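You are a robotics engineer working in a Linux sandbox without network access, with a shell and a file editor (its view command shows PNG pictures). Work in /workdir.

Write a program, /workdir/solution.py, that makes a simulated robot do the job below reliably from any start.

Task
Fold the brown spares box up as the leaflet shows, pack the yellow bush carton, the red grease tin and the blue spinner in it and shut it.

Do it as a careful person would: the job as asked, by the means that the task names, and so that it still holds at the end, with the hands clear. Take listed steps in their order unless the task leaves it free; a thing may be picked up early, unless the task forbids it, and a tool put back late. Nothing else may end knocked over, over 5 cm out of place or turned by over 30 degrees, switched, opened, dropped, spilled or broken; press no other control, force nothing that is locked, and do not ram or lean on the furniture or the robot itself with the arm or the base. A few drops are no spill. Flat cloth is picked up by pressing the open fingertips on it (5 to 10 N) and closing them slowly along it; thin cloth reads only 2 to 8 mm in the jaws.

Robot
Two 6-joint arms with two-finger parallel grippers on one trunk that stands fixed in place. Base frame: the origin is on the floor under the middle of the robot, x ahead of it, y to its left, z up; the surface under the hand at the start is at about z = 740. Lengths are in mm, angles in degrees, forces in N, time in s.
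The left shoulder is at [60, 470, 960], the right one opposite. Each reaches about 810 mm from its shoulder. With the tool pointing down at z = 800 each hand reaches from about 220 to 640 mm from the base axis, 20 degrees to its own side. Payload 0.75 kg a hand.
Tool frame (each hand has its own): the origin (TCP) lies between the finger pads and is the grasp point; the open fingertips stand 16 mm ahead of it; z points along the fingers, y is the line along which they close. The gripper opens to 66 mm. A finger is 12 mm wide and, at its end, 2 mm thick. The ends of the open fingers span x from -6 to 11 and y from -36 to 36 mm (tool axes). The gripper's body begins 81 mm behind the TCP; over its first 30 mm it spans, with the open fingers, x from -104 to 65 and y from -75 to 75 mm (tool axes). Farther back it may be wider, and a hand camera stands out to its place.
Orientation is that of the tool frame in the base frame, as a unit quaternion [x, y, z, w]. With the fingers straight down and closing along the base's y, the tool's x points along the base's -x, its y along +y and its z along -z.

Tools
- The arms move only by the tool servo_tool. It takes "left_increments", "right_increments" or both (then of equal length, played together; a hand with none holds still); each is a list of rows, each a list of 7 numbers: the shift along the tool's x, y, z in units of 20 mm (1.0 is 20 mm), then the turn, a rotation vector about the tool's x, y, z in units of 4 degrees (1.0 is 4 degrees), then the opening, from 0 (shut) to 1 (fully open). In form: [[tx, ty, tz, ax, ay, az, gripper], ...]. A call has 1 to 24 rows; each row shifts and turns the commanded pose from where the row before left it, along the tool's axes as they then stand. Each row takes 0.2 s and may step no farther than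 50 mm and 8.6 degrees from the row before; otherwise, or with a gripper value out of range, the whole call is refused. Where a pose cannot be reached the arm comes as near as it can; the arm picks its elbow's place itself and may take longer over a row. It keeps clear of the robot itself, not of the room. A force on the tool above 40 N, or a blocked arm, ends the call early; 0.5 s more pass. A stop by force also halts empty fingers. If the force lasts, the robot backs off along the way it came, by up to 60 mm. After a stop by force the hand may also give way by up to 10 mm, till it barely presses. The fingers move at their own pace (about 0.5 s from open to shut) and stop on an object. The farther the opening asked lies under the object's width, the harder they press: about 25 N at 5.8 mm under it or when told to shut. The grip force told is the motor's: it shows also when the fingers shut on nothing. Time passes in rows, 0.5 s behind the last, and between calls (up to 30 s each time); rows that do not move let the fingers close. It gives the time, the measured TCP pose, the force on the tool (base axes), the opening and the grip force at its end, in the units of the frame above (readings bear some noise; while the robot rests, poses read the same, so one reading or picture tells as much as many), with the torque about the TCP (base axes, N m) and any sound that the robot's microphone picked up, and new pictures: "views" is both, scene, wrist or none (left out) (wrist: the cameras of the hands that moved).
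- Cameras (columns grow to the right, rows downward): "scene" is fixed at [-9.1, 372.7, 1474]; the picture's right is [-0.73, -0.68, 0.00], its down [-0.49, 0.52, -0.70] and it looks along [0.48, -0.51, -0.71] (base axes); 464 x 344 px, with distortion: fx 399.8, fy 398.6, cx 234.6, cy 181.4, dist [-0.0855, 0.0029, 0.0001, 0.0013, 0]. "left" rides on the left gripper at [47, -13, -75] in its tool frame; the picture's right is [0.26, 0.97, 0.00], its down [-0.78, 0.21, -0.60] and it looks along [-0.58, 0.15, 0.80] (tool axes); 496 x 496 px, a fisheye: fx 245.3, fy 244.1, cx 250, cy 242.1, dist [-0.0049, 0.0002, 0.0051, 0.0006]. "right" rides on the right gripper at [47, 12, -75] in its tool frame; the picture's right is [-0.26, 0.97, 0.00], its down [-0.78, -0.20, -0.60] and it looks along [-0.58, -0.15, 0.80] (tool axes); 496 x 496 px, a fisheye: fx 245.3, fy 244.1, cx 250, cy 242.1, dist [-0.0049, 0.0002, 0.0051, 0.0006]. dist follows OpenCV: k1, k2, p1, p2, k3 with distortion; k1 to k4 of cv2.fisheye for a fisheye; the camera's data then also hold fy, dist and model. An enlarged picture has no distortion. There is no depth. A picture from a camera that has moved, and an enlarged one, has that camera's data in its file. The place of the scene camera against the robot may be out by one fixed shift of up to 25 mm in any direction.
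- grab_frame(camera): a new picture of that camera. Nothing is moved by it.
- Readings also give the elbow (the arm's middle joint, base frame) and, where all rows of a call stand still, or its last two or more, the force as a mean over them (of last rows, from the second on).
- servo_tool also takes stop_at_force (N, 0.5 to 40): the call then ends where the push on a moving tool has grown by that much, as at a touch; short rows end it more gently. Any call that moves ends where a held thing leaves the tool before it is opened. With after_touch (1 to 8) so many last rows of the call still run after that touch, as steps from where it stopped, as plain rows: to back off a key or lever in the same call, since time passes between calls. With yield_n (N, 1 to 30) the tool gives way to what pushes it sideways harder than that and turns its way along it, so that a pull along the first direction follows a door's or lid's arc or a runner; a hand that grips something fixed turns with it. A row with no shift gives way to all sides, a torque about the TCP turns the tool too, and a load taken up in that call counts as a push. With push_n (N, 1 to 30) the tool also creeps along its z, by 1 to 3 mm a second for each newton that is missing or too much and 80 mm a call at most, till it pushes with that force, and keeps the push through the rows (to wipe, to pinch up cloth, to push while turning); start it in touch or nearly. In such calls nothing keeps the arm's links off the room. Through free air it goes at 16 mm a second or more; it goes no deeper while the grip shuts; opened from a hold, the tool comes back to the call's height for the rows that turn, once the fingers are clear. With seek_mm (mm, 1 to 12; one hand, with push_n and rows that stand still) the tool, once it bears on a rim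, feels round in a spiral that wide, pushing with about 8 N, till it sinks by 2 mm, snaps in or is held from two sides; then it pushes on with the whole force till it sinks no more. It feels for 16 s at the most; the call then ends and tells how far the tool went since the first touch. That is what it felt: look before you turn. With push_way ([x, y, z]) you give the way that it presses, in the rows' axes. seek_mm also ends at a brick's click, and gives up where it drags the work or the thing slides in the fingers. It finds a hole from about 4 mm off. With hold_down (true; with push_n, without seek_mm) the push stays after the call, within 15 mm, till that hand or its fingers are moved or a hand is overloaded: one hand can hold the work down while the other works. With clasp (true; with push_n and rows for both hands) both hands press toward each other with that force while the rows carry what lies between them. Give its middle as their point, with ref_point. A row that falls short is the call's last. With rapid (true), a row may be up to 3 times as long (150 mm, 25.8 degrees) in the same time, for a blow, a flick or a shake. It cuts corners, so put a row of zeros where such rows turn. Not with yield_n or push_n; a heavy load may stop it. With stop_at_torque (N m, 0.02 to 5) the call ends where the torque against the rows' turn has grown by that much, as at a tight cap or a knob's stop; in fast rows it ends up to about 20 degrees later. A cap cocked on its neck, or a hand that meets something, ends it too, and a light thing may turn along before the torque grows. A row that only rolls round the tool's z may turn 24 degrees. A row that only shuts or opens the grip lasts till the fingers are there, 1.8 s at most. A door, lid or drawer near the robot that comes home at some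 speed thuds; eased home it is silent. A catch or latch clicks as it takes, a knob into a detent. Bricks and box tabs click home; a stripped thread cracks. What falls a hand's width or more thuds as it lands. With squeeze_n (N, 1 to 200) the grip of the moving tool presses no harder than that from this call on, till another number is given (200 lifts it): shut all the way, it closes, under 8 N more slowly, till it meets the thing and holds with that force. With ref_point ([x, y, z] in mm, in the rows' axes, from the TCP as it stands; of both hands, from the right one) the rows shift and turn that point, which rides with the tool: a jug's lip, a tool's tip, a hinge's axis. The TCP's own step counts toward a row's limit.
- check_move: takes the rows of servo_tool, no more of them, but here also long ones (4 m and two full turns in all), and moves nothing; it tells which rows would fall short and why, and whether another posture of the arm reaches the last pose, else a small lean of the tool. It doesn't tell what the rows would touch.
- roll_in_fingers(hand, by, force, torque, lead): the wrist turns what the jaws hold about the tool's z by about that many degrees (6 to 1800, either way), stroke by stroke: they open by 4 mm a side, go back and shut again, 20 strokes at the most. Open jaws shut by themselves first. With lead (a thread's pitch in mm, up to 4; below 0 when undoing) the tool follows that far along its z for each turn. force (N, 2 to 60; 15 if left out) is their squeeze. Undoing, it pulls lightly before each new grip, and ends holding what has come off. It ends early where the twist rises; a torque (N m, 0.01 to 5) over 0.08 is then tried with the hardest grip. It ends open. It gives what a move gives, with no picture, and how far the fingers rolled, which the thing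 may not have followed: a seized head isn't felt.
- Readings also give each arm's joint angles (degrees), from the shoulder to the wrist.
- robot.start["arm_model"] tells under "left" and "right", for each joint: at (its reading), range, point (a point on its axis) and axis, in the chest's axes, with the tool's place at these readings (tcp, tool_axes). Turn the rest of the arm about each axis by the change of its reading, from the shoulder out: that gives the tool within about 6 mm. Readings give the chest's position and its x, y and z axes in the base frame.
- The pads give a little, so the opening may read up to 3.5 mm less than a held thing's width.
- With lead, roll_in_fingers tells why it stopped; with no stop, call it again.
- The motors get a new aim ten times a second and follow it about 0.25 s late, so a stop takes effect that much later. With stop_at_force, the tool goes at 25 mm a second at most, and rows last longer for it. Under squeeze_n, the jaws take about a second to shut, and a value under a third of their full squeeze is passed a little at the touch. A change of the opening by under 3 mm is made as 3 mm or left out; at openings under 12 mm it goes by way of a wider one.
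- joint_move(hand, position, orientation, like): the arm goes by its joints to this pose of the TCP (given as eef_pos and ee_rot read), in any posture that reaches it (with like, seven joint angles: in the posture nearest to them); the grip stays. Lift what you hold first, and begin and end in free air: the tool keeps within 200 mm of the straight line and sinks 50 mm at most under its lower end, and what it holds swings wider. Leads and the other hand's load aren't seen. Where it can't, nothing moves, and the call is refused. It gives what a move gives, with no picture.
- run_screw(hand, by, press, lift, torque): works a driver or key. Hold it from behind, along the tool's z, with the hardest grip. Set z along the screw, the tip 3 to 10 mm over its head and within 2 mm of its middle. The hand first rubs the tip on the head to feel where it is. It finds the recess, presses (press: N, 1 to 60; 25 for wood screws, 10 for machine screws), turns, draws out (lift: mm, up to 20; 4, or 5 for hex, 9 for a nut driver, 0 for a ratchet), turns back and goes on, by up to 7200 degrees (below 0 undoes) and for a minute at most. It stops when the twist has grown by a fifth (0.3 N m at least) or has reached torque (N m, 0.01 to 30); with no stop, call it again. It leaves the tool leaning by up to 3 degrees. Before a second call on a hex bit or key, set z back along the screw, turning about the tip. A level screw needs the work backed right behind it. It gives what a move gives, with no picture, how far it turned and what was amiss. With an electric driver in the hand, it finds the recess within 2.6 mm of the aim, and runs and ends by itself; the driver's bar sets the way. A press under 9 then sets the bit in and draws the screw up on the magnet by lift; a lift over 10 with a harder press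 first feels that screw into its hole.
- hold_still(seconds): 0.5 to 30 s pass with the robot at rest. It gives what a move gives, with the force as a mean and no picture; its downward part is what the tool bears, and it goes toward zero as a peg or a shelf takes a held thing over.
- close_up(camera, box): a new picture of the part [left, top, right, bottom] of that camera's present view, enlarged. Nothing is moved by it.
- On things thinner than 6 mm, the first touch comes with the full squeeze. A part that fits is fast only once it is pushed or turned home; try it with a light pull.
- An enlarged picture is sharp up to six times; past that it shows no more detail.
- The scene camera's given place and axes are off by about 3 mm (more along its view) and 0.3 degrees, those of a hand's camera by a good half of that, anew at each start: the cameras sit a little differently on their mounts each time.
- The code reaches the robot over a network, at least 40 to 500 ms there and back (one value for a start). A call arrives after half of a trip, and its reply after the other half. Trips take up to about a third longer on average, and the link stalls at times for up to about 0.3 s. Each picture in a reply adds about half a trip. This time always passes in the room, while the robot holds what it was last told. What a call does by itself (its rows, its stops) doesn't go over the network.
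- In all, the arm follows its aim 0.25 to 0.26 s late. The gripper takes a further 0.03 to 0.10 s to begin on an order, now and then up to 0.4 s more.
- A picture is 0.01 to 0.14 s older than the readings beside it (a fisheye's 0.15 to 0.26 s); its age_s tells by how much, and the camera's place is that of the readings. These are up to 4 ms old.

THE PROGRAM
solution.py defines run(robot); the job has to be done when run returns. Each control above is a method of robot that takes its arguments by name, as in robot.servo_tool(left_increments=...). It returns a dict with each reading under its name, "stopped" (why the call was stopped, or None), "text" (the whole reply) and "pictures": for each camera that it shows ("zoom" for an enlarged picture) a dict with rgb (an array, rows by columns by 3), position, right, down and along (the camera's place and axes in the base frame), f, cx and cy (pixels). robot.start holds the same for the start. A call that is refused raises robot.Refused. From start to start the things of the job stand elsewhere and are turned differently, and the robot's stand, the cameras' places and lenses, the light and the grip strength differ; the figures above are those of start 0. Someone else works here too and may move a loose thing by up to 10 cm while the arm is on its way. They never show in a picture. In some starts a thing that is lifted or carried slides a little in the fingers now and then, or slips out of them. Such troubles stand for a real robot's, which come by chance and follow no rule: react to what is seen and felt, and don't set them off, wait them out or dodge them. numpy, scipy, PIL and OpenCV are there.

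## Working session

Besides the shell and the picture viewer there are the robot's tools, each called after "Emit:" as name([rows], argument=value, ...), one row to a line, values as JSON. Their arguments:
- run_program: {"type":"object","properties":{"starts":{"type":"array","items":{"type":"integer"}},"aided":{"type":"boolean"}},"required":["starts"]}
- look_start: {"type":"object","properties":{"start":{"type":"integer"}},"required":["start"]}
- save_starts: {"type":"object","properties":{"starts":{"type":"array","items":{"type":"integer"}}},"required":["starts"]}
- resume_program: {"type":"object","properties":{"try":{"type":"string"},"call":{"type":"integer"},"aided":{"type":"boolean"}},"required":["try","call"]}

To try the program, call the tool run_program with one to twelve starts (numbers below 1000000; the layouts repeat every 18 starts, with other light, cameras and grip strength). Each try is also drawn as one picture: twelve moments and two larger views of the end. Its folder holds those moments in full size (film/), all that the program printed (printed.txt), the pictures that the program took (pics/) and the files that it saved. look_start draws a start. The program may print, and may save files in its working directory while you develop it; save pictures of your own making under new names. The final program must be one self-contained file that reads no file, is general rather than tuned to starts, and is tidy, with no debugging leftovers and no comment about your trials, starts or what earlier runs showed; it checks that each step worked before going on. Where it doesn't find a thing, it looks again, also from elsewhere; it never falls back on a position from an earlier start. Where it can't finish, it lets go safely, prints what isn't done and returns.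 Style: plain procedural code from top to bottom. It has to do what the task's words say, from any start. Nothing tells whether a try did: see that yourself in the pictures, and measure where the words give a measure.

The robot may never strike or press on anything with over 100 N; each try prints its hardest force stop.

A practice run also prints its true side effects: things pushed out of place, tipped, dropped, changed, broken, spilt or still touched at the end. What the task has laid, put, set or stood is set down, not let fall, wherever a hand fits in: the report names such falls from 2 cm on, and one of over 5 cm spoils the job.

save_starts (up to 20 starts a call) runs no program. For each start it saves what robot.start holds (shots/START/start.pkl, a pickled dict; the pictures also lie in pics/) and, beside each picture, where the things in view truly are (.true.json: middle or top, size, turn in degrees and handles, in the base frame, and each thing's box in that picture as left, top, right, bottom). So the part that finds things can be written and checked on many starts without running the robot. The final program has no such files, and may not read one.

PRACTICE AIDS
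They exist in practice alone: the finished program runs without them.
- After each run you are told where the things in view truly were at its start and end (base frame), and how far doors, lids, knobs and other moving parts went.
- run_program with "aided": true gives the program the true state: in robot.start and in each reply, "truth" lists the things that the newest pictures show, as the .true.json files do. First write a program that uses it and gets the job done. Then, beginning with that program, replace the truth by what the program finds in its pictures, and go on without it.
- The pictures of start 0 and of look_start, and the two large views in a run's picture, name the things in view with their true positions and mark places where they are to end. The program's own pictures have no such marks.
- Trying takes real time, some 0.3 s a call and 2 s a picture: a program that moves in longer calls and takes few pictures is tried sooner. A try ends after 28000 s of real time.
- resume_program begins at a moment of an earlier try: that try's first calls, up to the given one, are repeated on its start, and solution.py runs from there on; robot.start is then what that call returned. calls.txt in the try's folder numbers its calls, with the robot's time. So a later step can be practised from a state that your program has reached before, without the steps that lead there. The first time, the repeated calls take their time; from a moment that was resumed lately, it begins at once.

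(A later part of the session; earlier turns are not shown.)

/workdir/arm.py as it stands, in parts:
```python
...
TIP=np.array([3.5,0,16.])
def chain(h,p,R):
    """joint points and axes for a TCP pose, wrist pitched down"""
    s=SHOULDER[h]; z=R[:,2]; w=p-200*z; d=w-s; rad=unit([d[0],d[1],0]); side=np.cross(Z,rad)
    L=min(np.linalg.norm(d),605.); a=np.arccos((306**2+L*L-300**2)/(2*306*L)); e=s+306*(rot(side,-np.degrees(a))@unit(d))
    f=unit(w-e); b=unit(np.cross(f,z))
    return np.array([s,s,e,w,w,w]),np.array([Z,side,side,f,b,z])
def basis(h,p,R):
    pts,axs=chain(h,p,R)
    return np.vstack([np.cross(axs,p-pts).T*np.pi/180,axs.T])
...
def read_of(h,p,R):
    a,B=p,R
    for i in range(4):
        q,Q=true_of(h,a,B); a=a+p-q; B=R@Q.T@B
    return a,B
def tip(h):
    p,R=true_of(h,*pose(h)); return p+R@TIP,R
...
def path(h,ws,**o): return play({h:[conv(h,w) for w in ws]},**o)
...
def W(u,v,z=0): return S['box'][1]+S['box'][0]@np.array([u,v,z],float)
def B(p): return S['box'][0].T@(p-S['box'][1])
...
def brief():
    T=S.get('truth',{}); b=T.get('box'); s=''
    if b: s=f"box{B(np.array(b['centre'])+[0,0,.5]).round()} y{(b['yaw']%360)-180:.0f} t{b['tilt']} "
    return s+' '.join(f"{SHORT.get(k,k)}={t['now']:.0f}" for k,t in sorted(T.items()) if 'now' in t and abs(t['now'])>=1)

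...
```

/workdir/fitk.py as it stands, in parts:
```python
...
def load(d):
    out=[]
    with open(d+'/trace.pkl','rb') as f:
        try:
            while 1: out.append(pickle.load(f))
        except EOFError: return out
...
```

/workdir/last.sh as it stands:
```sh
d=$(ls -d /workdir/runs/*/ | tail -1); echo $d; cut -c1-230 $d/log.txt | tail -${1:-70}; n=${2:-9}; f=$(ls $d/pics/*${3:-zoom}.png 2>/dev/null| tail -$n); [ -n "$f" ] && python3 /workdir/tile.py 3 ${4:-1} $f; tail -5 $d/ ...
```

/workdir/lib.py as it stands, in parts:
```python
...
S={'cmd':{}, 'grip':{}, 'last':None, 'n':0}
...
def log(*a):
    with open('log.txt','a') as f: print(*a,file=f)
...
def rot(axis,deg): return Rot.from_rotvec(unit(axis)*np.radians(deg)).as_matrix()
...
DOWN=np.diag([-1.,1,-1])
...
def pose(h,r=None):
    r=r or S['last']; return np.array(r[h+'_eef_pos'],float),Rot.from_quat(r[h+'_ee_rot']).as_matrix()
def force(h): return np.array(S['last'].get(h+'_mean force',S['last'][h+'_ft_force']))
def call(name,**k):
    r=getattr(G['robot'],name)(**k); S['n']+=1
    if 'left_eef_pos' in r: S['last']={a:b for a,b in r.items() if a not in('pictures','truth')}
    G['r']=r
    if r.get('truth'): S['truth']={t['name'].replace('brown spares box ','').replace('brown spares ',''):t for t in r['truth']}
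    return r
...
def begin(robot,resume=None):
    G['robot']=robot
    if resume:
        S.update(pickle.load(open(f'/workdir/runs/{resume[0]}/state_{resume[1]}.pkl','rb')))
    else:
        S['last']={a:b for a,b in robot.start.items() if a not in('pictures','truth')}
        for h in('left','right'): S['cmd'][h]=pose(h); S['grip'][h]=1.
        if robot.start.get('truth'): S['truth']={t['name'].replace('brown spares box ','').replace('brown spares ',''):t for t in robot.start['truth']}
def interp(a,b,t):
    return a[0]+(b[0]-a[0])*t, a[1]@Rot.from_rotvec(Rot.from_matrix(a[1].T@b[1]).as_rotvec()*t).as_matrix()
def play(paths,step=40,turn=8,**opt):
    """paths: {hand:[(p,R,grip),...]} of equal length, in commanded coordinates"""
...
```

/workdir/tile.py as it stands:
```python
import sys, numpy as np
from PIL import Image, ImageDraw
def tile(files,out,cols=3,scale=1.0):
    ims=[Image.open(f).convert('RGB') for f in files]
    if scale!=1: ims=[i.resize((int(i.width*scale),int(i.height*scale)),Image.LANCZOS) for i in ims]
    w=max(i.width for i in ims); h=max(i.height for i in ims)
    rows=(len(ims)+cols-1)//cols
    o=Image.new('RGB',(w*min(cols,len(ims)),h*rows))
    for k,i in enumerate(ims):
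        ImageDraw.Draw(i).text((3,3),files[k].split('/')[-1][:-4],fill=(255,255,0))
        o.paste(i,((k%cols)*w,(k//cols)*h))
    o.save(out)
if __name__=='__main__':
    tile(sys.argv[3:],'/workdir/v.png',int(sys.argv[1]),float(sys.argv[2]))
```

```bash
cd /workdir; ls pics runs/002_start8/pics runs/003_start1/pics runs/004_start17/pics | grep -v json | head -80; python3 -c "
import json,glob
for s in (17,):
  for f in glob.glob(f'shots/{s}/pics/*.true.json'):
    for t in json.load(open(f))['things']:
      if 'moves' in t: print(t['name'],t['pivot'],t['shut_open'],t.get('handles'))
      else: print(t)
"
```

```text
pics:

runs/002_start8/pics:
000_left.png
000_right.png
000_scene.png
001_zoom.png
002_zoom.png
003_zoom.png
004_zoom.png
005_zoom.png
006_zoom.png
007_zoom.png
008_zoom.png

runs/003_start1/pics:
000_left.png
000_right.png
000_scene.png
001_zoom.png
002_zoom.png
003_zoom.png
004_zoom.png
005_zoom.png
006_zoom.png
007_zoom.png
008_zoom.png
009_zoom.png

runs/004_start17/pics:
000_left.png
000_right.png
000_scene.png
001_zoom.png
004_right.png
007_right.png
009_right.png
011_right.png
014_right.png
016_right.png
019_right.png
021_right.png
024_right.png
026_right.png
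029_right.png
031_right.png
035_left.png
037_left.png
040_left.png
042_left.png
045_left.png
047_left.png
050_left.png
052_left.png
055_left.png
057_left.png
060_left.png
062_left.png
066_zoom.png
067_zoom.png
068_left.png
071_zoom.png
072_zoom.png
073_left.png
075_zoom.png
076_zoom.png
077_left.png
{'name': 'brown spares box', 'centre': [395.0, -148.0, 749.0], 'size': [163.0, 173.0, 3.0], 'yaw': -179.0, 'tilt': 0, 'foot_top_z': [748.0, 751.0], 'box': [193, 180, 255, 222]}
{'name': 'yellow bush carton', 'centre': [385.0, 131.0, 758.0], 'size': [56.0, 36.0, 20.0], 'yaw': 24.0, 'tilt': 0, 'foot_top_z': [748.0, 768.0], 'box': [216, 264, 245, 290]}
{'name': 'brown spares box inside', 'top': [395.0, -149.0, 751.0], 'size': [136.0, 136.0], 'yaw': -179.0}
{'name': 'red grease tin', 'centre': [509.0, 39.0, 758.0], 'size': [44.0, 44.0, 20.0], 'yaw': 162.0, 'tilt': 0, 'foot_top_z': [748.0, 768.0], 'box': [167, 239, 186, 258]}
{'name': 'blue spinner', 'centre': [282.0, 26.0, 758.0], 'size': [42.0, 42.0, 20.0], 'yaw': 111.0, 'tilt': 0, 'foot_top_z': [748.0, 768.0], 'box': [262, 232, 280, 249]}
{'name': 'black work board', 'centre': [396.0, -194.0, 744.0], 'size': [780.0, 350.0, 8.0], 'yaw': -89.0, 'tilt': 0, 'foot_top_z': [740.0, 748.0], 'box': [144, 128, 313, 312]}
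brown spares box back wall [396.0, -234.0, 749.0] [90.0, 0.0] None
brown spares box right side [314.0, -149.0, 749.0] [90.0, 0.0] None
brown spares box right back ear [288.0, -232.0, 749.0] [90.0, 0.0] [[294.0, -283.0, 749.0]]
brown spares box left side [477.0, -147.0, 749.0] [90.0, 0.0] None
brown spares box left back ear [504.0, -229.0, 749.0] [90.0, 0.0] [[494.0, -280.0, 749.0]]
brown spares box front wall [394.0, -61.0, 749.0] [90.0, 0.0] None
brown spares box right front ear [286.0, -66.0, 749.0] [90.0, 0.0] [[290.0, -14.0, 749.0]]
brown spares box inner wall [393.0, -3.0, 749.0] [90.0, 0.0] [[392.0, 39.0, 749.0]]
brown spares box lid [397.0, -285.0, 749.0] [90.0, 0.0] None
brown spares box wall top [393.0, -10.0, 749.0] [90.0, 0.0] None
{'name': 'brown spares box', 'centre': [395.0, -148.0, 749.0], 'size': [163.0, 173.0, 3.0], 'yaw': -179.0, 'tilt': 0, 'foot_top_z': [748.0, 751.0], 'box': [198, 65, 357, 213]}
{'name': 'yellow bush carton', 'centre': [385.0, 131.0, 758.0], 'size': [56.0, 36.0, 20.0], 'yaw': 24.0, 'tilt': 0, 'foot_top_z': [748.0, 768.0], 'box': [425, 72, 470, 130]}
{'name': 'brown spares box inside', 'top': [395.0, -149.0, 751.0], 'size': [136.0, 136.0], 'yaw': -179.0}
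{'name': 'red grease tin', 'centre': [509.0, 39.0, 758.0], 'size': [44.0, 44.0, 20.0], 'yaw': 162.0, 'tilt': 0, 'foot_top_z': [748.0, 768.0], 'box': [400, 169, 426, 185]}
{'name': 'blue spinner', 'centre': [282.0, 26.0, 758.0], 'size': [42.0, 42.0, 20.0], 'yaw': 111.0, 'tilt': 0, 'foot_top_z': [748.0, 768.0], 'box': [357, 18, 406, 63]}
{'name': 'black work board', 'centre': [396.0, -194.0, 744.0], 'size': [780.0, 350.0, 8.0], 'yaw': -89.0, 'tilt': 0, 'foot_top_z': [740.0, 748.0], 'box': [19, -6, 516, 285]}
brown spares box back wall [396.0, -234.0, 749.0] [90.0, 0.0] None
brown spares box right side [314.0, -149.0, 749.0] [90.0, 0.0] None
brown spares box right back ear [288.0, -232.0, 749.0] [90.0, 0.0] [[294.0, -283.0, 749.0]]
brown spares box left side [477.0, -147.0, 749.0] [90.0, 0.0] None
brown spares box left back ear [504.0, -229.0, 749.0] [90.0, 0.0] [[494.0, -280.0, 749.0]]
brown spares box front wall [394.0, -61.0, 749.0] [90.0, 0.0] None
brown spares box right front ear [286.0, -66.0, 749.0] [90.0, 0.0] [[290.0, -14.0, 749.0]]
brown spares box inner wall [393.0, -3.0, 749.0] [90.0, 0.0] [[392.0, 39.0, 749.0]]
brown spares box lid [397.0, -285.0, 749.0] [90.0, 0.0] None
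brown spares box wall top [393.0, -10.0, 749.0] [90.0, 0.0] None
{'name': 'brown spares box', 'centre': [395.0, -148.0, 749.0], 'size': [163.0, 173.0, 3.0], 'yaw': -179.0, 'tilt': 0, 'foot_top_z': [748.0, 751.0], 'box': [25, 64, 142, 193]}
{'name': 'yellow bush carton', 'centre': [385.0, 131.0, 758.0], 'size': [56.0, 36.0, 20.0], 'yaw': 24.0, 'tilt': 0, 'foot_top_z': [748.0, 768.0], 'box': [226, 141, 258, 183]}
{'name': 'brown spares box inside', 'top': [395.0, -149.0, 751.0], 'size': [136.0, 136.0], 'yaw': -179.0}
{'name': 'red grease tin', 'centre': [509.0, 39.0, 758.0], 'size': [44.0, 44.0, 20.0], 'yaw': 162.0, 'tilt': 0, 'foot_top_z': [748.0, 768.0], 'box': [162, 204, 187, 232]}
{'name': 'blue spinner', 'centre': [282.0, 26.0, 758.0], 'size': [42.0, 42.0, 20.0], 'yaw': 111.0, 'tilt': 0, 'foot_top_z': [748.0, 768.0], 'box': [167, 63, 204, 96]}
{'name': 'black work board', 'centre': [396.0, -194.0, 744.0], 'size': [780.0, 350.0, 8.0], 'yaw': -89.0, 'tilt': 0, 'foot_top_z': [740.0, 748.0], 'box': [-30, -14, 329, 257]}
brown spares box back wall [396.0, -234.0, 749.0] [90.0, 0.0] None
brown spares box right side [314.0, -149.0, 749.0] [90.0, 0.0] None
brown spares box right back ear [288.0, -232.0, 749.0] [90.0, 0.0] [[294.0, -283.0, 749.0]]
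brown spares box left side [477.0, -147.0, 749.0] [90.0, 0.0] None
brown spares box left back ear [504.0, -229.0, 749.0] [90.0, 0.0] [[494.0, -280.0, 749.0]]
brown spares box front wall [394.0, -61.0, 749.0] [90.0, 0.0] None
brown spares box right front ear [286.0, -66.0, 749.0] [90.0, 0.0] [[290.0, -14.0, 749.0]]
brown spares box inner wall [393.0, -3.0, 749.0] [90.0, 0.0] [[392.0, 39.0, 749.0]]
brown spares box lid [397.0, -285.0, 749.0] [90.0, 0.0] None
brown spares box wall top [393.0, -10.0, 749.0] [90.0, 0.0] None
```

```bash
cd /workdir; python3 tile.py 3 1 runs/002_start8/pics/00[1-6]_zoom.png
```

```text
(no output)
```

View /workdir/v.png

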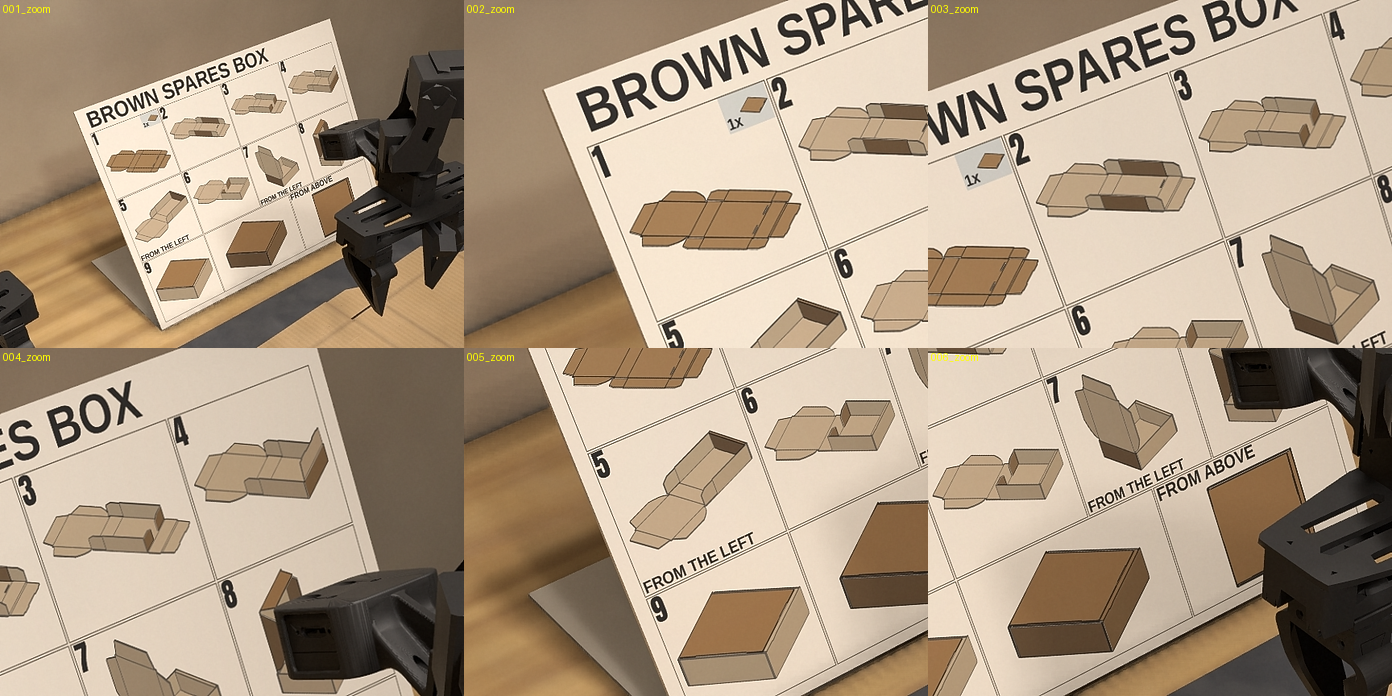

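```bash
cd /workdir; cat fitk.py; cat > fitk2.py <<'E'
import pickle,sys,numpy as np
from arm import *
np.set_printoptions(precision=2,suppress=True,linewidth=200)
for run in ('012_start11','012_start16'):
    tr=[]
    with open(f'runs/{run}/trace.pkl','rb') as f:
        while 1:
            try: tr.append(pickle.load(f))
            except EOFError: break
    for h in('left','right'):
        E=[];T=[];Tf=[]
        for n,ps,cmd,last in tr:
            p,R=pose(h,last); c=cmd[h]; Bm=basis(h,p,R)
            e=np.linalg.solve(Bm,np.r_[c[0]-p,np.degrees(Rot.from_matrix(c[1]@R.T).as_rotvec())])
            pts,axs=chain(h,p,R); F=np.array(last[h+'_ft_force']); M=np.array(last[h+'_torque'])
            E.append(e); Tf.append(np.cross(axs,(p-pts)/1000)@F); T.append(axs@M)
        E,T,Tf=map(np.array,(E,T,Tf)); ok=np.abs(E).max(1)<2
        print(run,h,ok.sum(),'std e',E[ok].std(0),'mean',E[ok].mean(0))
        for sg in(1,-1):
            tau=(Tf+sg*T)[ok]; 
            print('  sg',sg,'k',np.array([np.polyfit(E[ok,j],tau[:,j],1)[0] for j in range(6)]),'corr',np.array([np.corrcoef(E[ok,j],tau[:,j])[0,1] for j in range(6)]),'std tau',tau.std(0))
E
python3 fitk2.py
```

```text
from arm import *
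import sys,glob
np.set_printoptions(precision=2)
def load(d):
    out=[]
    with open(d+'/trace.pkl','rb') as f:
        try:
            while 1: out.append(pickle.load(f))
        except EOFError: return out
from PIL import Image
canvas=np.full((4*230,6*260,3),255,np.uint8); row=0
for d in sys.argv[1:]:
  T=load(d)
  for h in('right','left'):
    E=[];TQ=[];MV=[];prev=None;GR=[]
    for n,ps,cmd,r in T:
        p,R=pose(h,r); J=basis(h,p,R); c=cmd[h]
        e=np.linalg.solve(J,np.r_[c[0]-p,np.degrees(Rot.from_matrix(c[1]@R.T).as_rotvec())])
        pts,axs=chain(h,p,R); F=np.array(r[h+'_ft_force']); M=np.array(r[h+'_torque'])
        tq=np.cross(axs,(p-pts)/1000)@F+axs@M
        if prev is not None:
            mv_=np.linalg.solve(J,np.r_[p-prev[0],np.degrees(Rot.from_matrix(R@prev[1].T).as_rotvec())])
            if abs(e).max()<4: E.append(e); TQ.append(tq); MV.append(mv_)
        prev=(p,R)
    E=np.array(E);TQ=np.array(TQ);MV=np.array(MV)
    k=-(E*TQ).sum(0)/(E*E).sum(0); print(d[-8:],h,len(E),'k Nm/deg',k,'res',(TQ+k*E).std(0))
    big=abs(MV)>.4
    print('   band',np.array([np.median((E[:,j]*np.sign(MV[:,j]))[big[:,j]]) for j in range(6)]),'sd',np.array([np.std((E[:,j]*np.sign(MV[:,j]))[big[:,j]&(abs(MV[:,j])<5)]) for j in range(6)]))
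    for j in range(6):
        x0,y0=j*260+130,row*230+115; cv2.line(canvas,(x0-120,y0),(x0+120,y0),(0,0,0)); cv2.line(canvas,(x0,y0-110),(x0,y0+110),(0,0,0))
        for a,b in zip(MV[:,j],E[:,j]): cv2.circle(canvas,(int(x0+120*np.tanh(a/4)),int(y0-np.clip(b*80,-112,112))),2,(255,0,0),-1)
    row+=1
Image.fromarray(canvas).save('v.png')
012_start11 left 60 std e [0.17 0.65 0.45 0.36 0.35 0.41] mean [-0.01 -0.17  0.12 -0.03 -0.08 -0.01]
  sg 1 k [-0.49 -0.39 -4.96  0.01  2.29  0.01] corr [-0.22 -0.28 -0.83  0.03  0.5   0.11] std tau [0.39 0.91 2.71 0.17 1.62 0.05]
  sg -1 k [-0.4  -0.09 -5.66  0.3   3.31 -0.01] corr [-0.14 -0.05 -0.83  0.48  0.6  -0.11] std tau [0.48 1.24 3.08 0.22 1.95 0.05]
012_start11 right 60 std e [0.2  0.62 0.47 0.41 0.35 0.41] mean [ 0.08 -0.06 -0.07 -0.58 -0.1   0.39]
  sg 1 k [-0.06 -1.01 -4.47  0.04  1.21  0.04] corr [-0.02 -0.55 -0.87  0.08  0.32  0.23] std tau [0.54 1.12 2.43 0.2  1.34 0.07]
  sg -1 k [-0.06 -0.91 -5.02  0.27  2.28 -0.04] corr [-0.02 -0.4  -0.87  0.38  0.5  -0.23] std tau [0.68 1.4  2.73 0.29 1.6  0.07]
012_start16 left 60 std e [0.19 0.69 0.55 0.38 0.34 0.4 ] mean [-0.05 -0.33  0.26  0.1  -0.25 -0.1 ]
  sg 1 k [-0.23 -0.12 -5.65  0.08  2.96  0.06] corr [-0.11 -0.08 -0.92  0.12  0.54  0.37] std tau [0.41 1.09 3.37 0.24 1.89 0.06]
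  sg -1 k [ 0.05  0.21 -6.41  0.45  4.44 -0.06] corr [ 0.02  0.09 -0.92  0.59  0.66 -0.37] std tau [0.49 1.52 3.82 0.29 2.3  0.06]
012_start16 right 60 std e [0.16 0.62 0.44 0.42 0.36 0.46] mean [ 0.13 -0.2  -0.15 -0.81 -0.01  0.53]
  sg 1 k [-0.22 -0.88 -4.51 -0.02  0.54  0.03] corr [-0.07 -0.47 -0.86 -0.05  0.15  0.23] std tau [0.55 1.15 2.33 0.21 1.25 0.06]
  sg -1 k [-0.22 -0.77 -5.1   0.15  1.32 -0.03] corr [-0.05 -0.34 -0.86  0.22  0.31 -0.23] std tau [0.7  1.4  2.62 0.29 1.51 0.06]
```

```bash
cd /workdir; cat > mot.py <<'E'
from arm import *
BAND=np.array([.1,.55,.42,.25,.25,.25])
STIFF=np.array([100,450,330,25,60,20.])
def diff(a,b): return np.r_[a[0]-b[0],np.degrees(Rot.from_matrix(a[1]@b[1].T).as_rotvec())]
def shifted(a,x): return a[0]+x[:3],Rot.from_rotvec(np.radians(x[3:])).as_matrix()@a[1]
def tojoints(h,a,x):
    J=basis(h,*a); Wt=np.array([1,1,1,4,4,4])[:,None]; J=J*Wt
    return np.linalg.solve(J.T@J+np.eye(6)*.05,J.T@(x*Wt[:,0]))
def loadlead(h,a,F):
    pts,axs=chain(h,*a); t=a[0]+a[1]@TIP
    return np.degrees(np.cross(axs,(t-pts)/1000)@F/STIFF)
def move(step=30,turn=6.5,rest=1,load=None,**kw):
    """left=/right= lists of (tip, R, gap mm); load {hand: force that the tip is to exert}"""
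    paths={h:kw.pop(h) for h in('left','right') if h in kw}; S.setdefault('load',{'left':np.zeros(3),'right':np.zeros(3)})
    cur={h:(*tip(h),S['grip'][h]*66) for h in paths}; dense={h:[] for h in paths}
    for k in range(max(len(p) for p in paths.values())):
        goal={}
        for h in paths:
            w=list(paths[h][min(k,len(paths[h])-1)])+[None]*2; goal[h]=tuple(cur[h][i] if w[i] is None else w[i] for i in range(3))
        n=max(1,*[int(np.ceil(max(np.linalg.norm(diff(goal[h],cur[h])[:3])/step,np.linalg.norm(diff(goal[h],cur[h])[3:])/turn)-1e-6)) for h in paths])
        for h in paths:
            dense[h]+=[(*interp(cur[h],goal[h],i/n),cur[h][2]+(goal[h][2]-cur[h][2])*i/n) for i in range(1,n+1)]; cur[h]=goal[h]
    out={}
    for h in paths:
        prev=pose(h); F0=S['load'][h]; F1=np.array((load or{}).get(h,F0),float); S['load'][h]=F1
        lead=np.clip(tojoints(h,prev,diff(S['cmd'][h],prev))-loadlead(h,prev,F0),-1.6*BAND-.1,1.6*BAND+.1); out[h]=[]
        for i,(t,R,g) in enumerate(dense[h]):
            a=read_of(h,t-R@TIP,R); dq=tojoints(h,a,diff(a,prev)); prev=a
            lead=np.where(dq>0,np.maximum(lead,np.minimum(lead+8*dq,BAND)),np.minimum(lead,np.maximum(lead+8*dq,-BAND)))
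            lead=np.where(abs(dq)>1,np.clip(lead,-BAND,BAND),lead)
            F=F0+(F1-F0)*(i+1)/len(dense[h])
            out[h].append((*shifted(a,basis(h,*a)@(lead+loadlead(h,a,F))),g/66))
        out[h]+=[out[h][-1]]*rest
    S.setdefault('goal',{}).update(cur)
    return play(out,step=49,turn=8.5,**kw)
def to(h,p=None,R=None,g=None,F=None,**o): return move(**{h:[(p,R,g)]},load=None if F is None else {h:F},**o)
def along(h,ws,F=None,**o): return move(**{h:ws},load=None if F is None else {h:F},**o)
def fine(h,p,R=None,g=None,tol=.8,n=3,**o):
    to(h,p,R,g,**o); R=S['goal'][h][1]
    for i in range(n):
        if np.linalg.norm(p-tip(h)[0])<tol: break
        to(h,p,R)
def grip(h,g,sq=None,rows=1,**o):
    if sq: o['squeeze_n']=sq
    return play({h:[(*S['cmd'][h],g/66)]*rows},**o)
def gap(h): return S['last'][h+'_finger_gap']
def sg(h,tag=''):
    p,R=tip(h); g=S['goal'][h]; e=diff((p,R),g)
    log(S['n'],tag,h[0],B(p),'err',S['box'][0].T@e[:3],e[3:],'F',force(h).round(),'g',gap(h),S['last'][h+'_gripper_force'],'|',brief())
E
cat > solution.py <<'E'
import sys; sys.path.insert(0,'/workdir')
from mot import *
def run(robot):
    begin(robot,('007_start17',23)); rg=np.random.default_rng(2)
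    Rl=rot(X,-35)@rot(Z,90)@DOWN@rot(Z,0); Rl=rot(X,-35)@rot(Z,-90)@DOWN
    for k in range(10):
        s=(25,4)[k%2]
        if k%2==0: cl=W(0,120,50)+rg.normal(size=3)*[s,s,8]; cr=W(0,-120,50)+rg.normal(size=3)*[s*2,s,8]
        else: cl=cl+rg.normal(size=3)*s; cr=cr+rg.normal(size=3)*s
        move(left=[(cl,Rl,0)],right=[(cr,rot(X,10)@rot(Z,90)@DOWN,0)]); sg('left'); sg('right')
        if k in(4,8):
            for i in range(2): move(left=[(cl,Rl,0)],right=[(cr,rot(X,10)@rot(Z,90)@DOWN,0)]); sg('left','again'); sg('right','again')
    for h,p in(('left',W(0,115,0)),('right',W(0,-115,0))):
        fine(h,p+10*Z); sg(h,'over'); to(h,p+Z,step=3); sg(h,'touch')
        for F in((0,0,-8),(0,0,-16),(0,0,-22),(6,0,-22),(-6,0,-22),(0,6,-22),(0,-6,-22),(0,0,-15)):
            to(h,F=F,rest=3); sg(h,str(F))
        call('hold_still',seconds=20); sg(h,'wait')
E
```

```text
(no output)
```

Emit:
resume_program(try="007_start17", call=23, aided=true)

```text
start 17: the program ran to its end; ended at 148 s after 42 calls; force stops 0; side effects: spares box front is still touched; spares box back is still touched; picture: runs/013_start17/film.png
truly, at the start (base frame, mm): brown spares box middle [395.0, -148.0, 749.0], turned -179.0 degrees; yellow bush carton middle [385.0, 131.0, 758.0], turned 24.0 degrees; brown spares box inside top [395.0, -149.0, 751.0], turned -179.0 degrees; red grease tin middle [509.0, 39.0, 758.0], turned 162.0 degrees; blue spinner middle [282.0, 26.0, 758.0], turned 111.0 degrees; black work board middle [396.0, -194.0, 744.0], turned -89.0 degrees; brown spares box back wall middle [397.0, -260.0, 749.0], turned to -0.0 degrees (shut 90.0, open 0.0); brown spares box right side middle [288.0, -149.0, 749.0], turned to -0.0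 degrees (shut 90.0, open 0.0); brown spares box right back ear middle [290.0, -261.0, 749.0], turned to 0.0 degrees (shut 90.0, open 0.0); brown spares box left side middle [502.0, -146.0, 749.0], turned to -0.0 degrees (shut 90.0, open 0.0); brown spares box left back ear middle [504.0, -258.0, 749.0], turned to 0.0 degrees (shut 90.0, open 0.0); brown spares box front wall middle [393.0, -35.0, 749.0], turned to -0.0 degrees (shut 90.0, open 0.0); brown spares box right front ear middle [286.0, -37.0, 749.0], turned to -0.0 degrees (shut 90.0, open 0.0); brown spares box inner wall middle [393.0, 22.0, 749.0], turned to 0.0 degrees (shut 90.0, open 0.0); brown spares box lid middle [398.0, -367.0, 749.0], turned to 0.0 degrees (shut 90.0, open 0.0); brown spares box wall top middle [393.0, -7.0, 749.0], turned to -0.0 degrees (shut 90.0, open 0.0)
truly, at the end (base frame, mm): brown spares box middle [395.0, -148.0, 749.0], turned -179.0 degrees; yellow bush carton middle [385.0, 132.0, 758.0], turned 24.0 degrees; brown spares box inside top [395.0, -149.0, 751.0], turned -179.0 degrees; red grease tin middle [509.0, 39.0, 758.0], turned 162.0 degrees; blue spinner middle [282.0, 26.0, 758.0], turned 111.0 degrees; brown spares box back wall middle [396.0, -260.0, 749.0], turned to -0.0 degrees (shut 90.0, open 0.0); brown spares box front wall middle [394.0, -35.0, 749.0], turned to -0.0 degrees (shut 90.0, open 0.0); brown spares box wall top middle [393.0, -6.0, 749.0], turned to 0.3 degrees (shut 90.0, open 0.0); brown spares box inner wall middle [393.0, 22.0, 750.0], turned to -0.0 degrees (shut 90.0, open 0.0); black work board middle [396.0, -194.0, 744.0], turned -89.0 degrees; brown spares box lid middle [398.0, -367.0, 750.0], turned to 0.1 degrees (shut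 90.0, open 0.0); brown spares box right front ear middle [287.0, -36.0, 749.0], turned to 0.0 degrees (shut 90.0, open 0.0); brown spares box right back ear middle [289.0, -261.0, 749.0], turned to 0.0 degrees (shut 90.0, open 0.0); brown spares box left back ear middle [503.0, -258.0, 749.0], turned to 0.0 degrees (shut 90.0, open 0.0); brown spares box left front ear middle [501.0, -34.0, 749.0], turned to 0.0 degrees (shut 90.0, open 0.0); brown spares box right lid wing middle [301.0, -371.0, 750.0], turned to 0.0 degrees (shut 90.0, open 0.0)
truly, parts that move: brown spares box back wall turns from 90 (shut) to 0 (open) degrees: -0 at the start, -0 to -0 on the way, -0 at the end; brown spares box right side turns from 90 (shut) to 0 (open) degrees: -0 at the start, -0 to -0 on the way, 0 at the end; brown spares box right back ear turns from 90 (shut) to 0 (open) degrees: 0 at the start, 0 to 0 on the way, 0 at the end; brown spares box left side turns from 90 (shut) to 0 (open) degrees: -0 at the start, -0 to -0 on the way, -0 at the end; brown spares box left back ear turns from 90 (shut) to 0 (open) degrees: 0 at the start, 0 to 0 on the way, 0 at the end; brown spares box front wall turns from 90 (shut) to 0 (open) degrees: -0 at the start, -0 to -0 on the way, -0 at the end; brown spares box right front ear turns from 90 (shut) to 0 (open) degrees: -0 at the start, -0 to -0 on the way, 0 at the end; brown spares box inner wall turns from 90 (shut) to 0 (open) degrees: 0 at the start, 0 to 0 on the way, -0 at the end
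```

```bash
cd /workdir; ./last.sh 70 0
```

```text
bash: ./last.sh: Permission denied
```

```bash
cd /workdir; chmod +x last.sh; ./last.sh 70 0 | cut -c1-150
```

```text
/workdir/runs/013_start17/
24  l [  2.7 106.5  43.3] err [-1.8 -0.4 -3.4] [ 0.1  0.4 -0.2] F [-9. 10.  3.] g 0.0 25.6 | box[-0. -0.  0.] y1 t0 
24  r [-122.1  -72.3   59.2] err [-0.7  0.9  0.1] [0.2 0.1 0.3] F [1. 0. 4.] g 0.0 25.6 | box[-0. -0.  0.] y1 t0 
25  l [  0.9 111.5  36.8] err [ -2.4   1.5 -11. ] [ 0.7  0.5 -0. ] F [ 10. -13.  -8.] g 0.0 26.0 | box[-0. -0.  0.] y1 t0 
25  r [-122.1  -68.6   58.5] err [1.5 0.7 0.6] [ 0.  -0.3  0.2] F [-5. -5.  1.] g 0.0 25.8 | box[-0. -0.  0.] y1 t0 
26  l [ -7.  102.   49.1] err [ 1.5  1.7 -4.5] [0.7 0.2 0.4] F [ 5. -5. -6.] g 0.0 26.1 | box[-0. -0.  0.] y1 t0 
26  r [  -4.9 -103.8   45.4] err [-0.1  2.5  0.2] [0.2 0.2 0.2] F [-7. -4.  2.] g 0.0 25.9 | box[-0. -0.  0.] y1 t0 
27  l [-9.7 96.7 55.3] err [-1.6 -0.1 -1.7] [0.2 0.6 0.3] F [-1.  1. -6.] g 0.0 26.0 | box[-0. -0.  0.] y1 t0 
27  r [  -6.6 -105.2   45.6] err [-2.6 -0.2 -1.2] [-0.3  0.7  0.1] F [ 4.  3. -6.] g 0.0 25.7 | box[-0. -0.  0.] y1 t0 
28  l [-26.2 140.6  58. ] err [-1.2  0.7 -8.4] [0.6 0.5 0.1] F [ 10. -11.  -6.] g 0.0 26.0 | box[-0. -0.  0.] y1 t0 
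28  r [ -82.4 -160.6   40.4] err [0.1 1.4 2.4] [ 0.4  0.2 -0.1] F [ 7.  4. -5.] g 0.0 25.5 | box[-0. -0.  0.] y1 t0 
29 again l [-26.3 141.   61.1] err [-1.3  1.1 -5.3] [ 0.7  0.4 -0.1] F [  8. -11.  -8.] g 0.0 25.8 | box[-0. -0.  0.] y1 t0 
29 again r [ -82.8 -160.7   38.1] err [-0.2  1.3  0.1] [ 0.2 -0.1 -0.1] F [1. 0. 5.] g 0.0 25.4 | box[-0. -0.  0.] y1 t0 
30 again l [-26.2 141.   61.5] err [-1.3  1.1 -5. ] [0.2 0.3 0.1] F [  9. -11.  -6.] g 0.0 26.3 | box[-0. -0.  0.] y1 t0 
30 again r [ -83.6 -160.4   38.3] err [-1.   1.7  0.4] [0.  0.4 0.7] F [-4. -2.  4.] g 0.0 26.0 | box[-0. -0.  0.] y1 t0 
31  l [-21.1 141.3  67.9] err [ 0.5  0.8 -2.9] [0.5 0.5 0.2] F [-0. -0. -7.] g 0.0 26.1 | box[-0. -0.  0.] y1 t0 
31  r [ -77.7 -160.4   40.1] err [1.9 0.8 1. ] [ 0.1 -0.2 -0.1] F [-5. -2.  2.] g 0.0 26.0 | box[-0. -0.  0.] y1 t0 
32  l [ -3.2 141.7  39. ] err [ 0.8 -0.  -2. ] [0.1 0.3 0.3] F [-7.  7.  4.] g 0.0 25.8 | box[-0. -0.  0.] y1 t0 
32  r [ -20.3 -112.5   63.7] err [ 0.7  1.2 -0.7] [0.1 0.3 0. ] F [-8. -4.  1.] g 0.0 25.9 | box[-0. -0.  0.] y1 t0 
33  l [ -5.3 137.   37.1] err [ 1.8 -0.5 -1.6] [-0.   0.1  0.4] F [-7.  8.  4.] g 0.0 25.5 | box[-0. -0.  0.] y1 t0 
33  r [ -17.3 -114.2   67.7] err [-0.1  0.4 -2. ] [ 0.   0.5 -0.1] F [-0.  1. -8.] g 0.0 25.9 | box[-0. -0.  0.] y1 t0 
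34  l [-45.4 149.5  51.9] err [ 1.   0.6 -6.3] [0.7 0.6 0. ] F [ 10. -10.  -5.] g 0.0 25.9 | box[-0. -0.  0.] y1 t0 
34  r [ -72.2 -113.7   58.2] err [-1.4  1.4 -1.5] [0.2 0.5 0. ] F [ 8.  5. -5.] g 0.0 26.5 | box[-0. -0.  0.] y1 t0 
35 again l [-46.3 150.   54.5] err [ 0.1  1.1 -3.8] [0.4 0.5 0.1] F [  9. -10.  -6.] g 0.0 25.8 | box[-0. -0.  0.] y1 t0 
35 again r [ -70.8 -115.9   59.6] err [ 0.  -0.7 -0.1] [-0.  -0.1 -0.3] F [ 6.  4. -7.] g 0.0 26.1 | box[-0. -0.  0.] y1 t0 
36 again l [-46.9 150.5  54. ] err [-0.5  1.6 -4.3] [0.4 0.5 0.1] F [  9. -10.  -7.] g 0.0 25.8 | box[-0. -0.  0.] y1 t0 
36 again r [ -71.  -115.1   59.9] err [-0.2  0.1  0.2] [-0.  -0.1  0.1] F [-3. -2. -3.] g 0.0 26.1 | box[-0. -0.  0.] y1 t0 
37  l [-49.  156.7  59.2] err [-3.1  3.8 -8.6] [ 1.1  0.9 -0.2] F [ 6. -8. -6.] g 0.0 26.2 | box[-0. -0.  0.] y1 t0 
37  r [ -69.1 -113.4   58.3] err [0.7 2.8 1.6] [0.3 0.  0.2] F [-6. -4.  4.] g 0.0 25.8 | box[-0. -0.  0.] y1 t0 
41 over l [ -0.7 116.2   7.2] err [-0.7  1.2 -2.8] [ 0.3 -0.2 -0.1] F [ 7. -9. -5.] g 0.0 26.0 | box[-0. -0.  0.] y1 t0 
42 touch l [  1.1 113.6   5.7] err [ 1.1 -1.4  4.7] [-0.4 -0.   0.3] F [-10.  12.   9.] g 0.0 25.8 | box[-0. -0.  0.] y1 t0 
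43 (0, 0, -8) l [  1.3 113.5   5.3] err [ 0.2 -0.1 -0.3] [ 0.3 -0.5 -0.4] F [-9. 11. 15.] g 0.0 25.4 | box[-0. -0.  0.] y1 t0 
44 (0, 0, -16) l [  1.3 113.5   5.2] err [ 0.   0.  -0.2] [ 0.5 -0.5 -0.7] F [-6.  8. 20.] g 0.0 25.7 | box[-0. -0.  0.] y1 t0 
45 (0, 0, -22) l [  1.3 113.7   5. ] err [-0.   0.1 -0.2] [ 0.5 -0.8 -0.9] F [-3.  3. 24.] g 0.0 25.8 | box[-0. -0.  0.] y1 t0 
46 (6, 0, -22) l [  1.4 113.4   5.2] err [ 0.1 -0.3  0.2] [ 0.7 -1.1 -0.7] F [-5.  0. 26.] g 0.0 25.5 | box[-0. -0.  0.] y1 t0 
47 (-6, 0, -22) l [  0.9 113.8   5.1] err [-0.5  0.5 -0.1] [ 0.2 -0.6 -1. ] F [ 3. -1. 21.] g 0.0 25.9 | box[-0. -0.  0.] y1 t0 
48 (0, 6, -22) l [  0.8 113.9   5.1] err [-0.2  0.   0. ] [ 0.5 -0.9 -0.8] F [  3. -10.  23.] g 0.0 25.9 | box[-0. -0.  0.] y1 t0 
49 (0, -6, -22) l [  0.8 113.8   4.8] err [ 0.  -0.1 -0.3] [ 0.1 -0.1  0.1] F [-1.  5. 26.] g 0.0 26.1 | box[-0. -0.  0.] y1 t0 
50 (0, 0, -15) l [  0.7 113.8   5. ] err [-0.1 -0.   0.2] [ 0.2 -0.1 -0.1] F [-3.  1. 20.] g 0.0 25.7 | box[-0. -0.  0.] y1 t0 
51 wait l [  0.7 113.9   5. ] err [-0.1  0.   0.2] [ 0.2 -0.1 -0.3] F [-1. -1. 20.] g 0.0 25.6 | box[-0. -0.  0.] y1 t0 
55 over r [  -0.5 -114.    10. ] err [-0.5  1.  -0. ] [ 0.3  0.2 -0.2] F [ 5.  2. -1.] g 0.0 25.6 | box[-0. -0.  0.] y1 t0 
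56 touch r [  -1.8 -114.3    2.3] err [-1.8  0.7  1.3] [ 0.3  0.3 -0.2] F [ 0. -1. 10.] g 0.0 25.5 | box[-0. -0.  0.] y1 t0 
57 (0, 0, -8) r [  -1.8 -114.3    2.2] err [-0.  -0.  -0.1] [0.1 0.1 0. ] F [-5. -2. 15.] g 0.0 25.9 | box[-0. -0.  0.] y1 t0 
58 (0, 0, -16) r [  -1.8 -114.3    2.2] err [-0.  0. -0.] [-0.2  0.   0. ] F [-3. -1. 17.] g 0.0 26.2 | box[-0. -0.  0.] y1 t0 
59 (0, 0, -22) r [  -1.8 -114.3    2.1] err [ 0.   0.  -0.1] [ 0.  -0.   0.2] F [ 1.  1. 23.] g 0.0 26.1 | box[-0. -0.  0.] y1 t0 
60 (6, 0, -22) r [  -1.7 -114.4    2. ] err [ 0.1 -0.1 -0. ] [-0.2 -0.2  0.1] F [-6. -0. 25.] g 0.0 25.4 | box[-0. -0.  0.] y1 t0 
61 (-6, 0, -22) r [  -2.  -114.2    2.1] err [-0.3  0.2  0.1] [0.4 0.1 0.4] F [ 8.  2. 18.] g 0.0 25.9 | box[-0. -0.  0.] y1 t0 
62 (0, 6, -22) r [  -1.9 -114.1    2.1] err [ 0.1  0.1 -0. ] [-0.   0.  -0.2] F [ 1. -5. 20.] g 0.0 25.5 | box[-0. -0.  0.] y1 t0 
63 (0, -6, -22) r [  -2.1 -114.5    2.1] err [-0.3 -0.4  0. ] [-0.5 -0.4  1. ] F [ 2.  6. 20.] g 0.0 25.3 | box[-0. -0.  0.] y1 t0 
64 (0, 0, -15) r [  -2.1 -114.3    2.1] err [0.1 0.2 0. ] [ 0.2  0.2 -0.2] F [-1. -1. 15.] g 0.0 26.3 | box[-0. -0.  0.] y1 t0 
65 wait r [  -2.3 -114.3    2.2] err [-0.1  0.2  0.1] [ 0.2  0.3 -0.4] F [ 2.  1. 15.] g 0.0 26.5 | box[-0. -0.  0.] y1 t0 
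```

```bash
cd /workdir; cat > solution.py <<'E'
import sys; sys.path.insert(0,'/workdir')
from mot import *
def run(robot):
    begin(robot); G['strict']=0; S['box']=(np.eye(3),np.zeros(3))
    rg=np.random.default_rng(1)
    for h,p in(('left',[330,250,1000]),('right',[330,-250,1000])):
        r=call('joint_move',hand=h,position=p,orientation=[0,1,0,0]); S['cmd'][h]=(np.array(p,float),DOWN); log(r['text'])
    for k in range(14):
        c={}
        for h,sg in(('right',1),('left',-1)):
            c[h]=(np.array([rg.uniform(290,460),-sg*rg.uniform(70,300) if k%2==(h=='left') else -sg*rg.uniform(300,380),rg.uniform(830,900)]),rot(X,sg*rg.uniform(10,35))@rot(Y,rg.uniform(-15,5))@rot(Z,sg*rg.uniform(0,90))@DOWN)
        play({h:[(*c[h],1)]*2 for h in c})
        for j in range(3):
            play({h:[(c[h][0]+rg.normal(size=3)*14,Rot.from_rotvec(rg.normal(size=3)*.05).as_matrix()@c[h][1],1)]*2 for h in c})
E
cat > fitb.py <<'E'
import pickle,sys,glob,numpy as np
from mot import *
np.set_printoptions(precision=2,suppress=True,linewidth=200)
from PIL import Image
canvas=np.full((len(sys.argv[1:])*2*200,6*230,3),255,np.uint8); row=0
for run in sys.argv[1:]:
    tr=[]
    with open(f'{run}/trace.pkl','rb') as f:
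        while 1:
            try: tr.append(pickle.load(f))
            except EOFError: break
    for h in('left','right'):
        prev=None; D=[]
        for n,ps,cmd,last in tr:
            a=pose(h,last); e=tojoints(h,a,diff(cmd[h],a)); pts,axs=chain(h,*a)
            m=np.array([pts[2]*.5+pts[0]*.5,pts[2]*.5+pts[3]*.5,pts[3]*.5+a[0]*.5]); w=np.array([1,1,1.2])
            g=np.array([sum(w[i]*np.cross(m[i]-pts[j],Z)@axs[j] for i in range(k,3)) for j,k in enumerate((0,0,1,2,2,2))])/1000
            if prev is not None and len(ps[h])<8 and abs(e).max()<3: D.append((e,tojoints(h,a,diff(a,prev)),g))
            prev=a
        E,M,Gv=map(np.array,zip(*D))
        for j in range(6):
            ok=abs(M[:,j])>.3; s=np.sign(M[ok,j]); g=Gv[ok,j]
            A=np.c_[s,s*abs(g),g] if j in(1,2,3,4) else np.c_[s]
            c=np.linalg.lstsq(A,E[ok,j],rcond=None)[0]; print(run[-8:],h,j,ok.sum(),c,'res %.2f'%(E[ok,j]-A@c).std())
            x0,y0=j*230+115,row*200+100; cv2.line(canvas,(x0-110,y0),(x0+110,y0),(0,0,0)); cv2.line(canvas,(x0,y0-95),(x0,y0+95),(0,0,0))
            for a,b,m_ in zip(Gv[:,j],E[:,j],M[:,j]): cv2.circle(canvas,(int(x0+100*a/max(1e-3,abs(Gv[:,j]).max())),int(y0-np.clip(b*60,-95,95))),2,(255,0,0) if m_>.3 else (0,0,255) if m_<-.3 else (0,160,0),-1)
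        row+=1
Image.fromarray(canvas).save('v.png')
E
```

```text
(no output)
```

Emit:
run_program(starts=[11,16], aided=true)

```text
start 11: the program ran to its end; ended at 103 s after 58 calls; force stops 0; side effects: none; picture: runs/014_start11/film.png
truly, at the start (base frame, mm): brown spares box middle [402.0, -103.0, 749.0], turned -180.0 degrees; yellow bush carton middle [435.0, 186.0, 758.0], turned -17.0 degrees; brown spares box inside top [402.0, -105.0, 751.0], turned -180.0 degrees; red grease tin middle [329.0, 254.0, 755.0], turned -84.0 degrees; blue spinner middle [360.0, 171.0, 758.0], turned -111.0 degrees; brown spares box right side middle [295.0, -103.0, 749.0], turned to -0.0 degrees (shut 90.0, open 0.0); black work board middle [402.0, -150.0, 744.0], turned -90.0 degrees; brown spares box right front ear middle [295.0, 9.0, 749.0], turned to -0.0 degrees (shut 90.0, open 0.0); brown spares box front wall middle [402.0, 9.0, 749.0], turned to -0.0 degrees (shut 90.0, open 0.0); brown spares box right back ear middle [295.0, -215.0, 749.0], turned to 0.0 degrees (shut 90.0, open 0.0); brown spares box back wall middle [402.0, -216.0, 749.0], turned to -0.0 degrees (shut 90.0, open 0.0); brown spares box wall top middle [402.0, 38.0, 749.0], turned to 0.0 degrees (shut 90.0, open 0.0); brown spares box left side middle [509.0, -103.0, 749.0], turned to -0.0 degrees (shut 90.0, open 0.0); brown spares box inner wall middle [402.0, 66.0, 749.0], turned to 0.0 degrees (shut 90.0, open 0.0); brown spares box left front ear middle [509.0, 9.0, 749.0], turned to -0.0 degrees (shut 90.0, open 0.0); purple plug middle [493.0, 341.0, 746.0], turned 90.0 degrees
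truly, at the end (base frame, mm): brown spares box middle [402.0, -103.0, 749.0], turned -180.0 degrees; yellow bush carton middle [435.0, 186.0, 758.0], turned -17.0 degrees; brown spares box inside top [402.0, -105.0, 751.0], turned -180.0 degrees; red grease tin middle [329.0, 254.0, 755.0], turned -84.0 degrees; blue spinner middle [360.0, 171.0, 758.0], turned -111.0 degrees; brown spares box lid middle [402.0, -323.0, 749.0], turned to 0.0 degrees (shut 90.0, open 0.0); brown spares box lid flap middle [402.0, -425.0, 749.0], turned to 0.0 degrees (shut 90.0, open 0.0); brown spares box right lid wing middle [305.0, -326.0, 749.0], turned to 0.0 degrees (shut 90.0, open 0.0); brown spares box left lid wing middle [499.0, -326.0, 749.0], turned to 0.0 degrees (shut 90.0, open 0.0); brown spares box back wall middle [402.0, -216.0, 749.0], turned to -0.0 degrees (shut 90.0, open 0.0); brown spares box right back ear middle [295.0, -215.0, 749.0], turned to 0.0 degrees (shut 90.0, open 0.0); brown spares box left back ear middle [509.0, -215.0, 749.0], turned to 0.0 degrees (shut 90.0, open 0.0); brown spares box inner wall middle [402.0, 66.0, 749.0], turned to 0.0 degrees (shut 90.0, open 0.0); brown spares box right front ear middle [295.0, 9.0, 749.0], turned to -0.0 degrees (shut 90.0, open 0.0); black work board middle [402.0, -150.0, 744.0], turned -90.0 degrees; brown spares box wall top middle [402.0, 38.0, 749.0], turned to 0.0 degrees (shut 90.0, open 0.0)
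truly, parts that move: brown spares box right side turns from 90 (shut) to 0 (open) degrees: -0 at the start, -0 to -0 on the way, -0 at the end; brown spares box right front ear turns from 90 (shut) to 0 (open) degrees: -0 at the start, -0 to -0 on the way, -0 at the end; brown spares box front wall turns from 90 (shut) to 0 (open) degrees: -0 at the start, -0 to -0 on the way, -0 at the end; brown spares box right back ear turns from 90 (shut) to 0 (open) degrees: 0 at the start, 0 to 0 on the way, 0 at the end; brown spares box back wall turns from 90 (shut) to 0 (open) degrees: -0 at the start, -0 to -0 on the way, -0 at the end; brown spares box wall top turns from 90 (shut) to 0 (open) degrees: 0 at the start, 0 to 0 on the way, 0 at the end; brown spares box left side turns from 90 (shut) to 0 (open) degrees: -0 at the start, -0 to -0 on the way, -0 at the end; brown spares box inner wall turns from 90 (shut) to 0 (open) degrees: 0 at the start, 0 to 0 on the way, 0 at the end

start 16: the program ran to its end; ended at 96 s after 58 calls; force stops 0; side effects: none; picture: runs/014_start16/film.png
truly, at the start (base frame, mm): brown spares box middle [401.0, -91.0, 749.0], turned -179.0 degrees; yellow bush carton middle [538.0, 190.0, 758.0], turned 15.0 degrees; brown spares box inside top [401.0, -93.0, 751.0], turned -179.0 degrees; red grease tin middle [350.0, 255.0, 757.0], turned 146.0 degrees; blue spinner middle [407.0, 146.0, 758.0], turned 151.0 degrees; brown spares box right side middle [294.0, -94.0, 749.0], turned to -0.0 degrees (shut 90.0, open 0.0); brown spares box right front ear middle [291.0, 18.0, 749.0], turned to -0.0 degrees (shut 90.0, open 0.0); brown spares box right back ear middle [297.0, -206.0, 749.0], turned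 to 0.0 degrees (shut 90.0, open 0.0); black work board middle [402.0, -138.0, 744.0], turned -89.0 degrees; brown spares box front wall middle [398.0, 21.0, 749.0], turned to -0.0 degrees (shut 90.0, open 0.0); brown spares box back wall middle [404.0, -204.0, 749.0], turned to -0.0 degrees (shut 90.0, open 0.0); brown spares box inner wall middle [397.0, 78.0, 749.0], turned to 0.0 degrees (shut 90.0, open 0.0); purple plug middle [493.0, 341.0, 746.0], turned 90.0 degrees; brown spares box wall top middle [398.0, 50.0, 749.0], turned to 0.0 degrees (shut 90.0, open 0.0); red plug middle [493.0, 383.0, 746.0], turned 90.0 degrees; brown spares box left side middle [508.0, -89.0, 749.0], turned to -0.0 degrees (shut 90.0, open 0.0)
truly, at the end (base frame, mm): brown spares box middle [401.0, -91.0, 749.0], turned -179.0 degrees; yellow bush carton middle [538.0, 190.0, 758.0], turned 15.0 degrees; brown spares box inside top [401.0, -93.0, 751.0], turned -179.0 degrees; red grease tin middle [350.0, 255.0, 757.0], turned 146.0 degrees; blue spinner middle [407.0, 146.0, 758.0], turned 151.0 degrees; brown spares box lid flap middle [409.0, -413.0, 749.0], turned to 0.0 degrees (shut 90.0, open 0.0); brown spares box lid middle [406.0, -311.0, 749.0], turned to 0.0 degrees (shut 90.0, open 0.0); brown spares box right lid wing middle [309.0, -316.0, 749.0], turned to 0.0 degrees (shut 90.0, open 0.0); brown spares box left lid wing middle [503.0, -312.0, 749.0], turned to 0.0 degrees (shut 90.0, open 0.0); brown spares box back wall middle [404.0, -204.0, 749.0], turned to -0.0 degrees (shut 90.0, open 0.0); brown spares box right back ear middle [297.0, -206.0, 749.0], turned to 0.0 degrees (shut 90.0, open 0.0); brown spares box inner wall middle [397.0, 78.0, 749.0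], turned to 0.0 degrees (shut 90.0, open 0.0); brown spares box right front ear middle [291.0, 18.0, 749.0], turned to -0.0 degrees (shut 90.0, open 0.0); brown spares box left back ear middle [511.0, -201.0, 749.0], turned to 0.0 degrees (shut 90.0, open 0.0); brown spares box wall top middle [398.0, 50.0, 749.0], turned to 0.0 degrees (shut 90.0, open 0.0); black work board middle [402.0, -138.0, 744.0], turned -89.0 degrees
truly, parts that move: brown spares box right side turns from 90 (shut) to 0 (open) degrees: -0 at the start, -0 to -0 on the way, -0 at the end; brown spares box right front ear turns from 90 (shut) to 0 (open) degrees: -0 at the start, -0 to -0 on the way, -0 at the end; brown spares box right back ear turns from 90 (shut) to 0 (open) degrees: 0 at the start, 0 to 0 on the way, 0 at the end; brown spares box front wall turns from 90 (shut) to 0 (open) degrees: -0 at the start, -0 to -0 on the way, -0 at the end; brown spares box back wall turns from 90 (shut) to 0 (open) degrees: -0 at the start, -0 to -0 on the way, -0 at the end; brown spares box inner wall turns from 90 (shut) to 0 (open) degrees: 0 at the start, 0 to 0 on the way, 0 at the end; brown spares box wall top turns from 90 (shut) to 0 (open) degrees: 0 at the start, 0 to 0 on the way, 0 at the end; brown spares box left side turns from 90 (shut) to 0 (open) degrees: -0 at the start, -0 to -0 on the way, -0 at the end
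```

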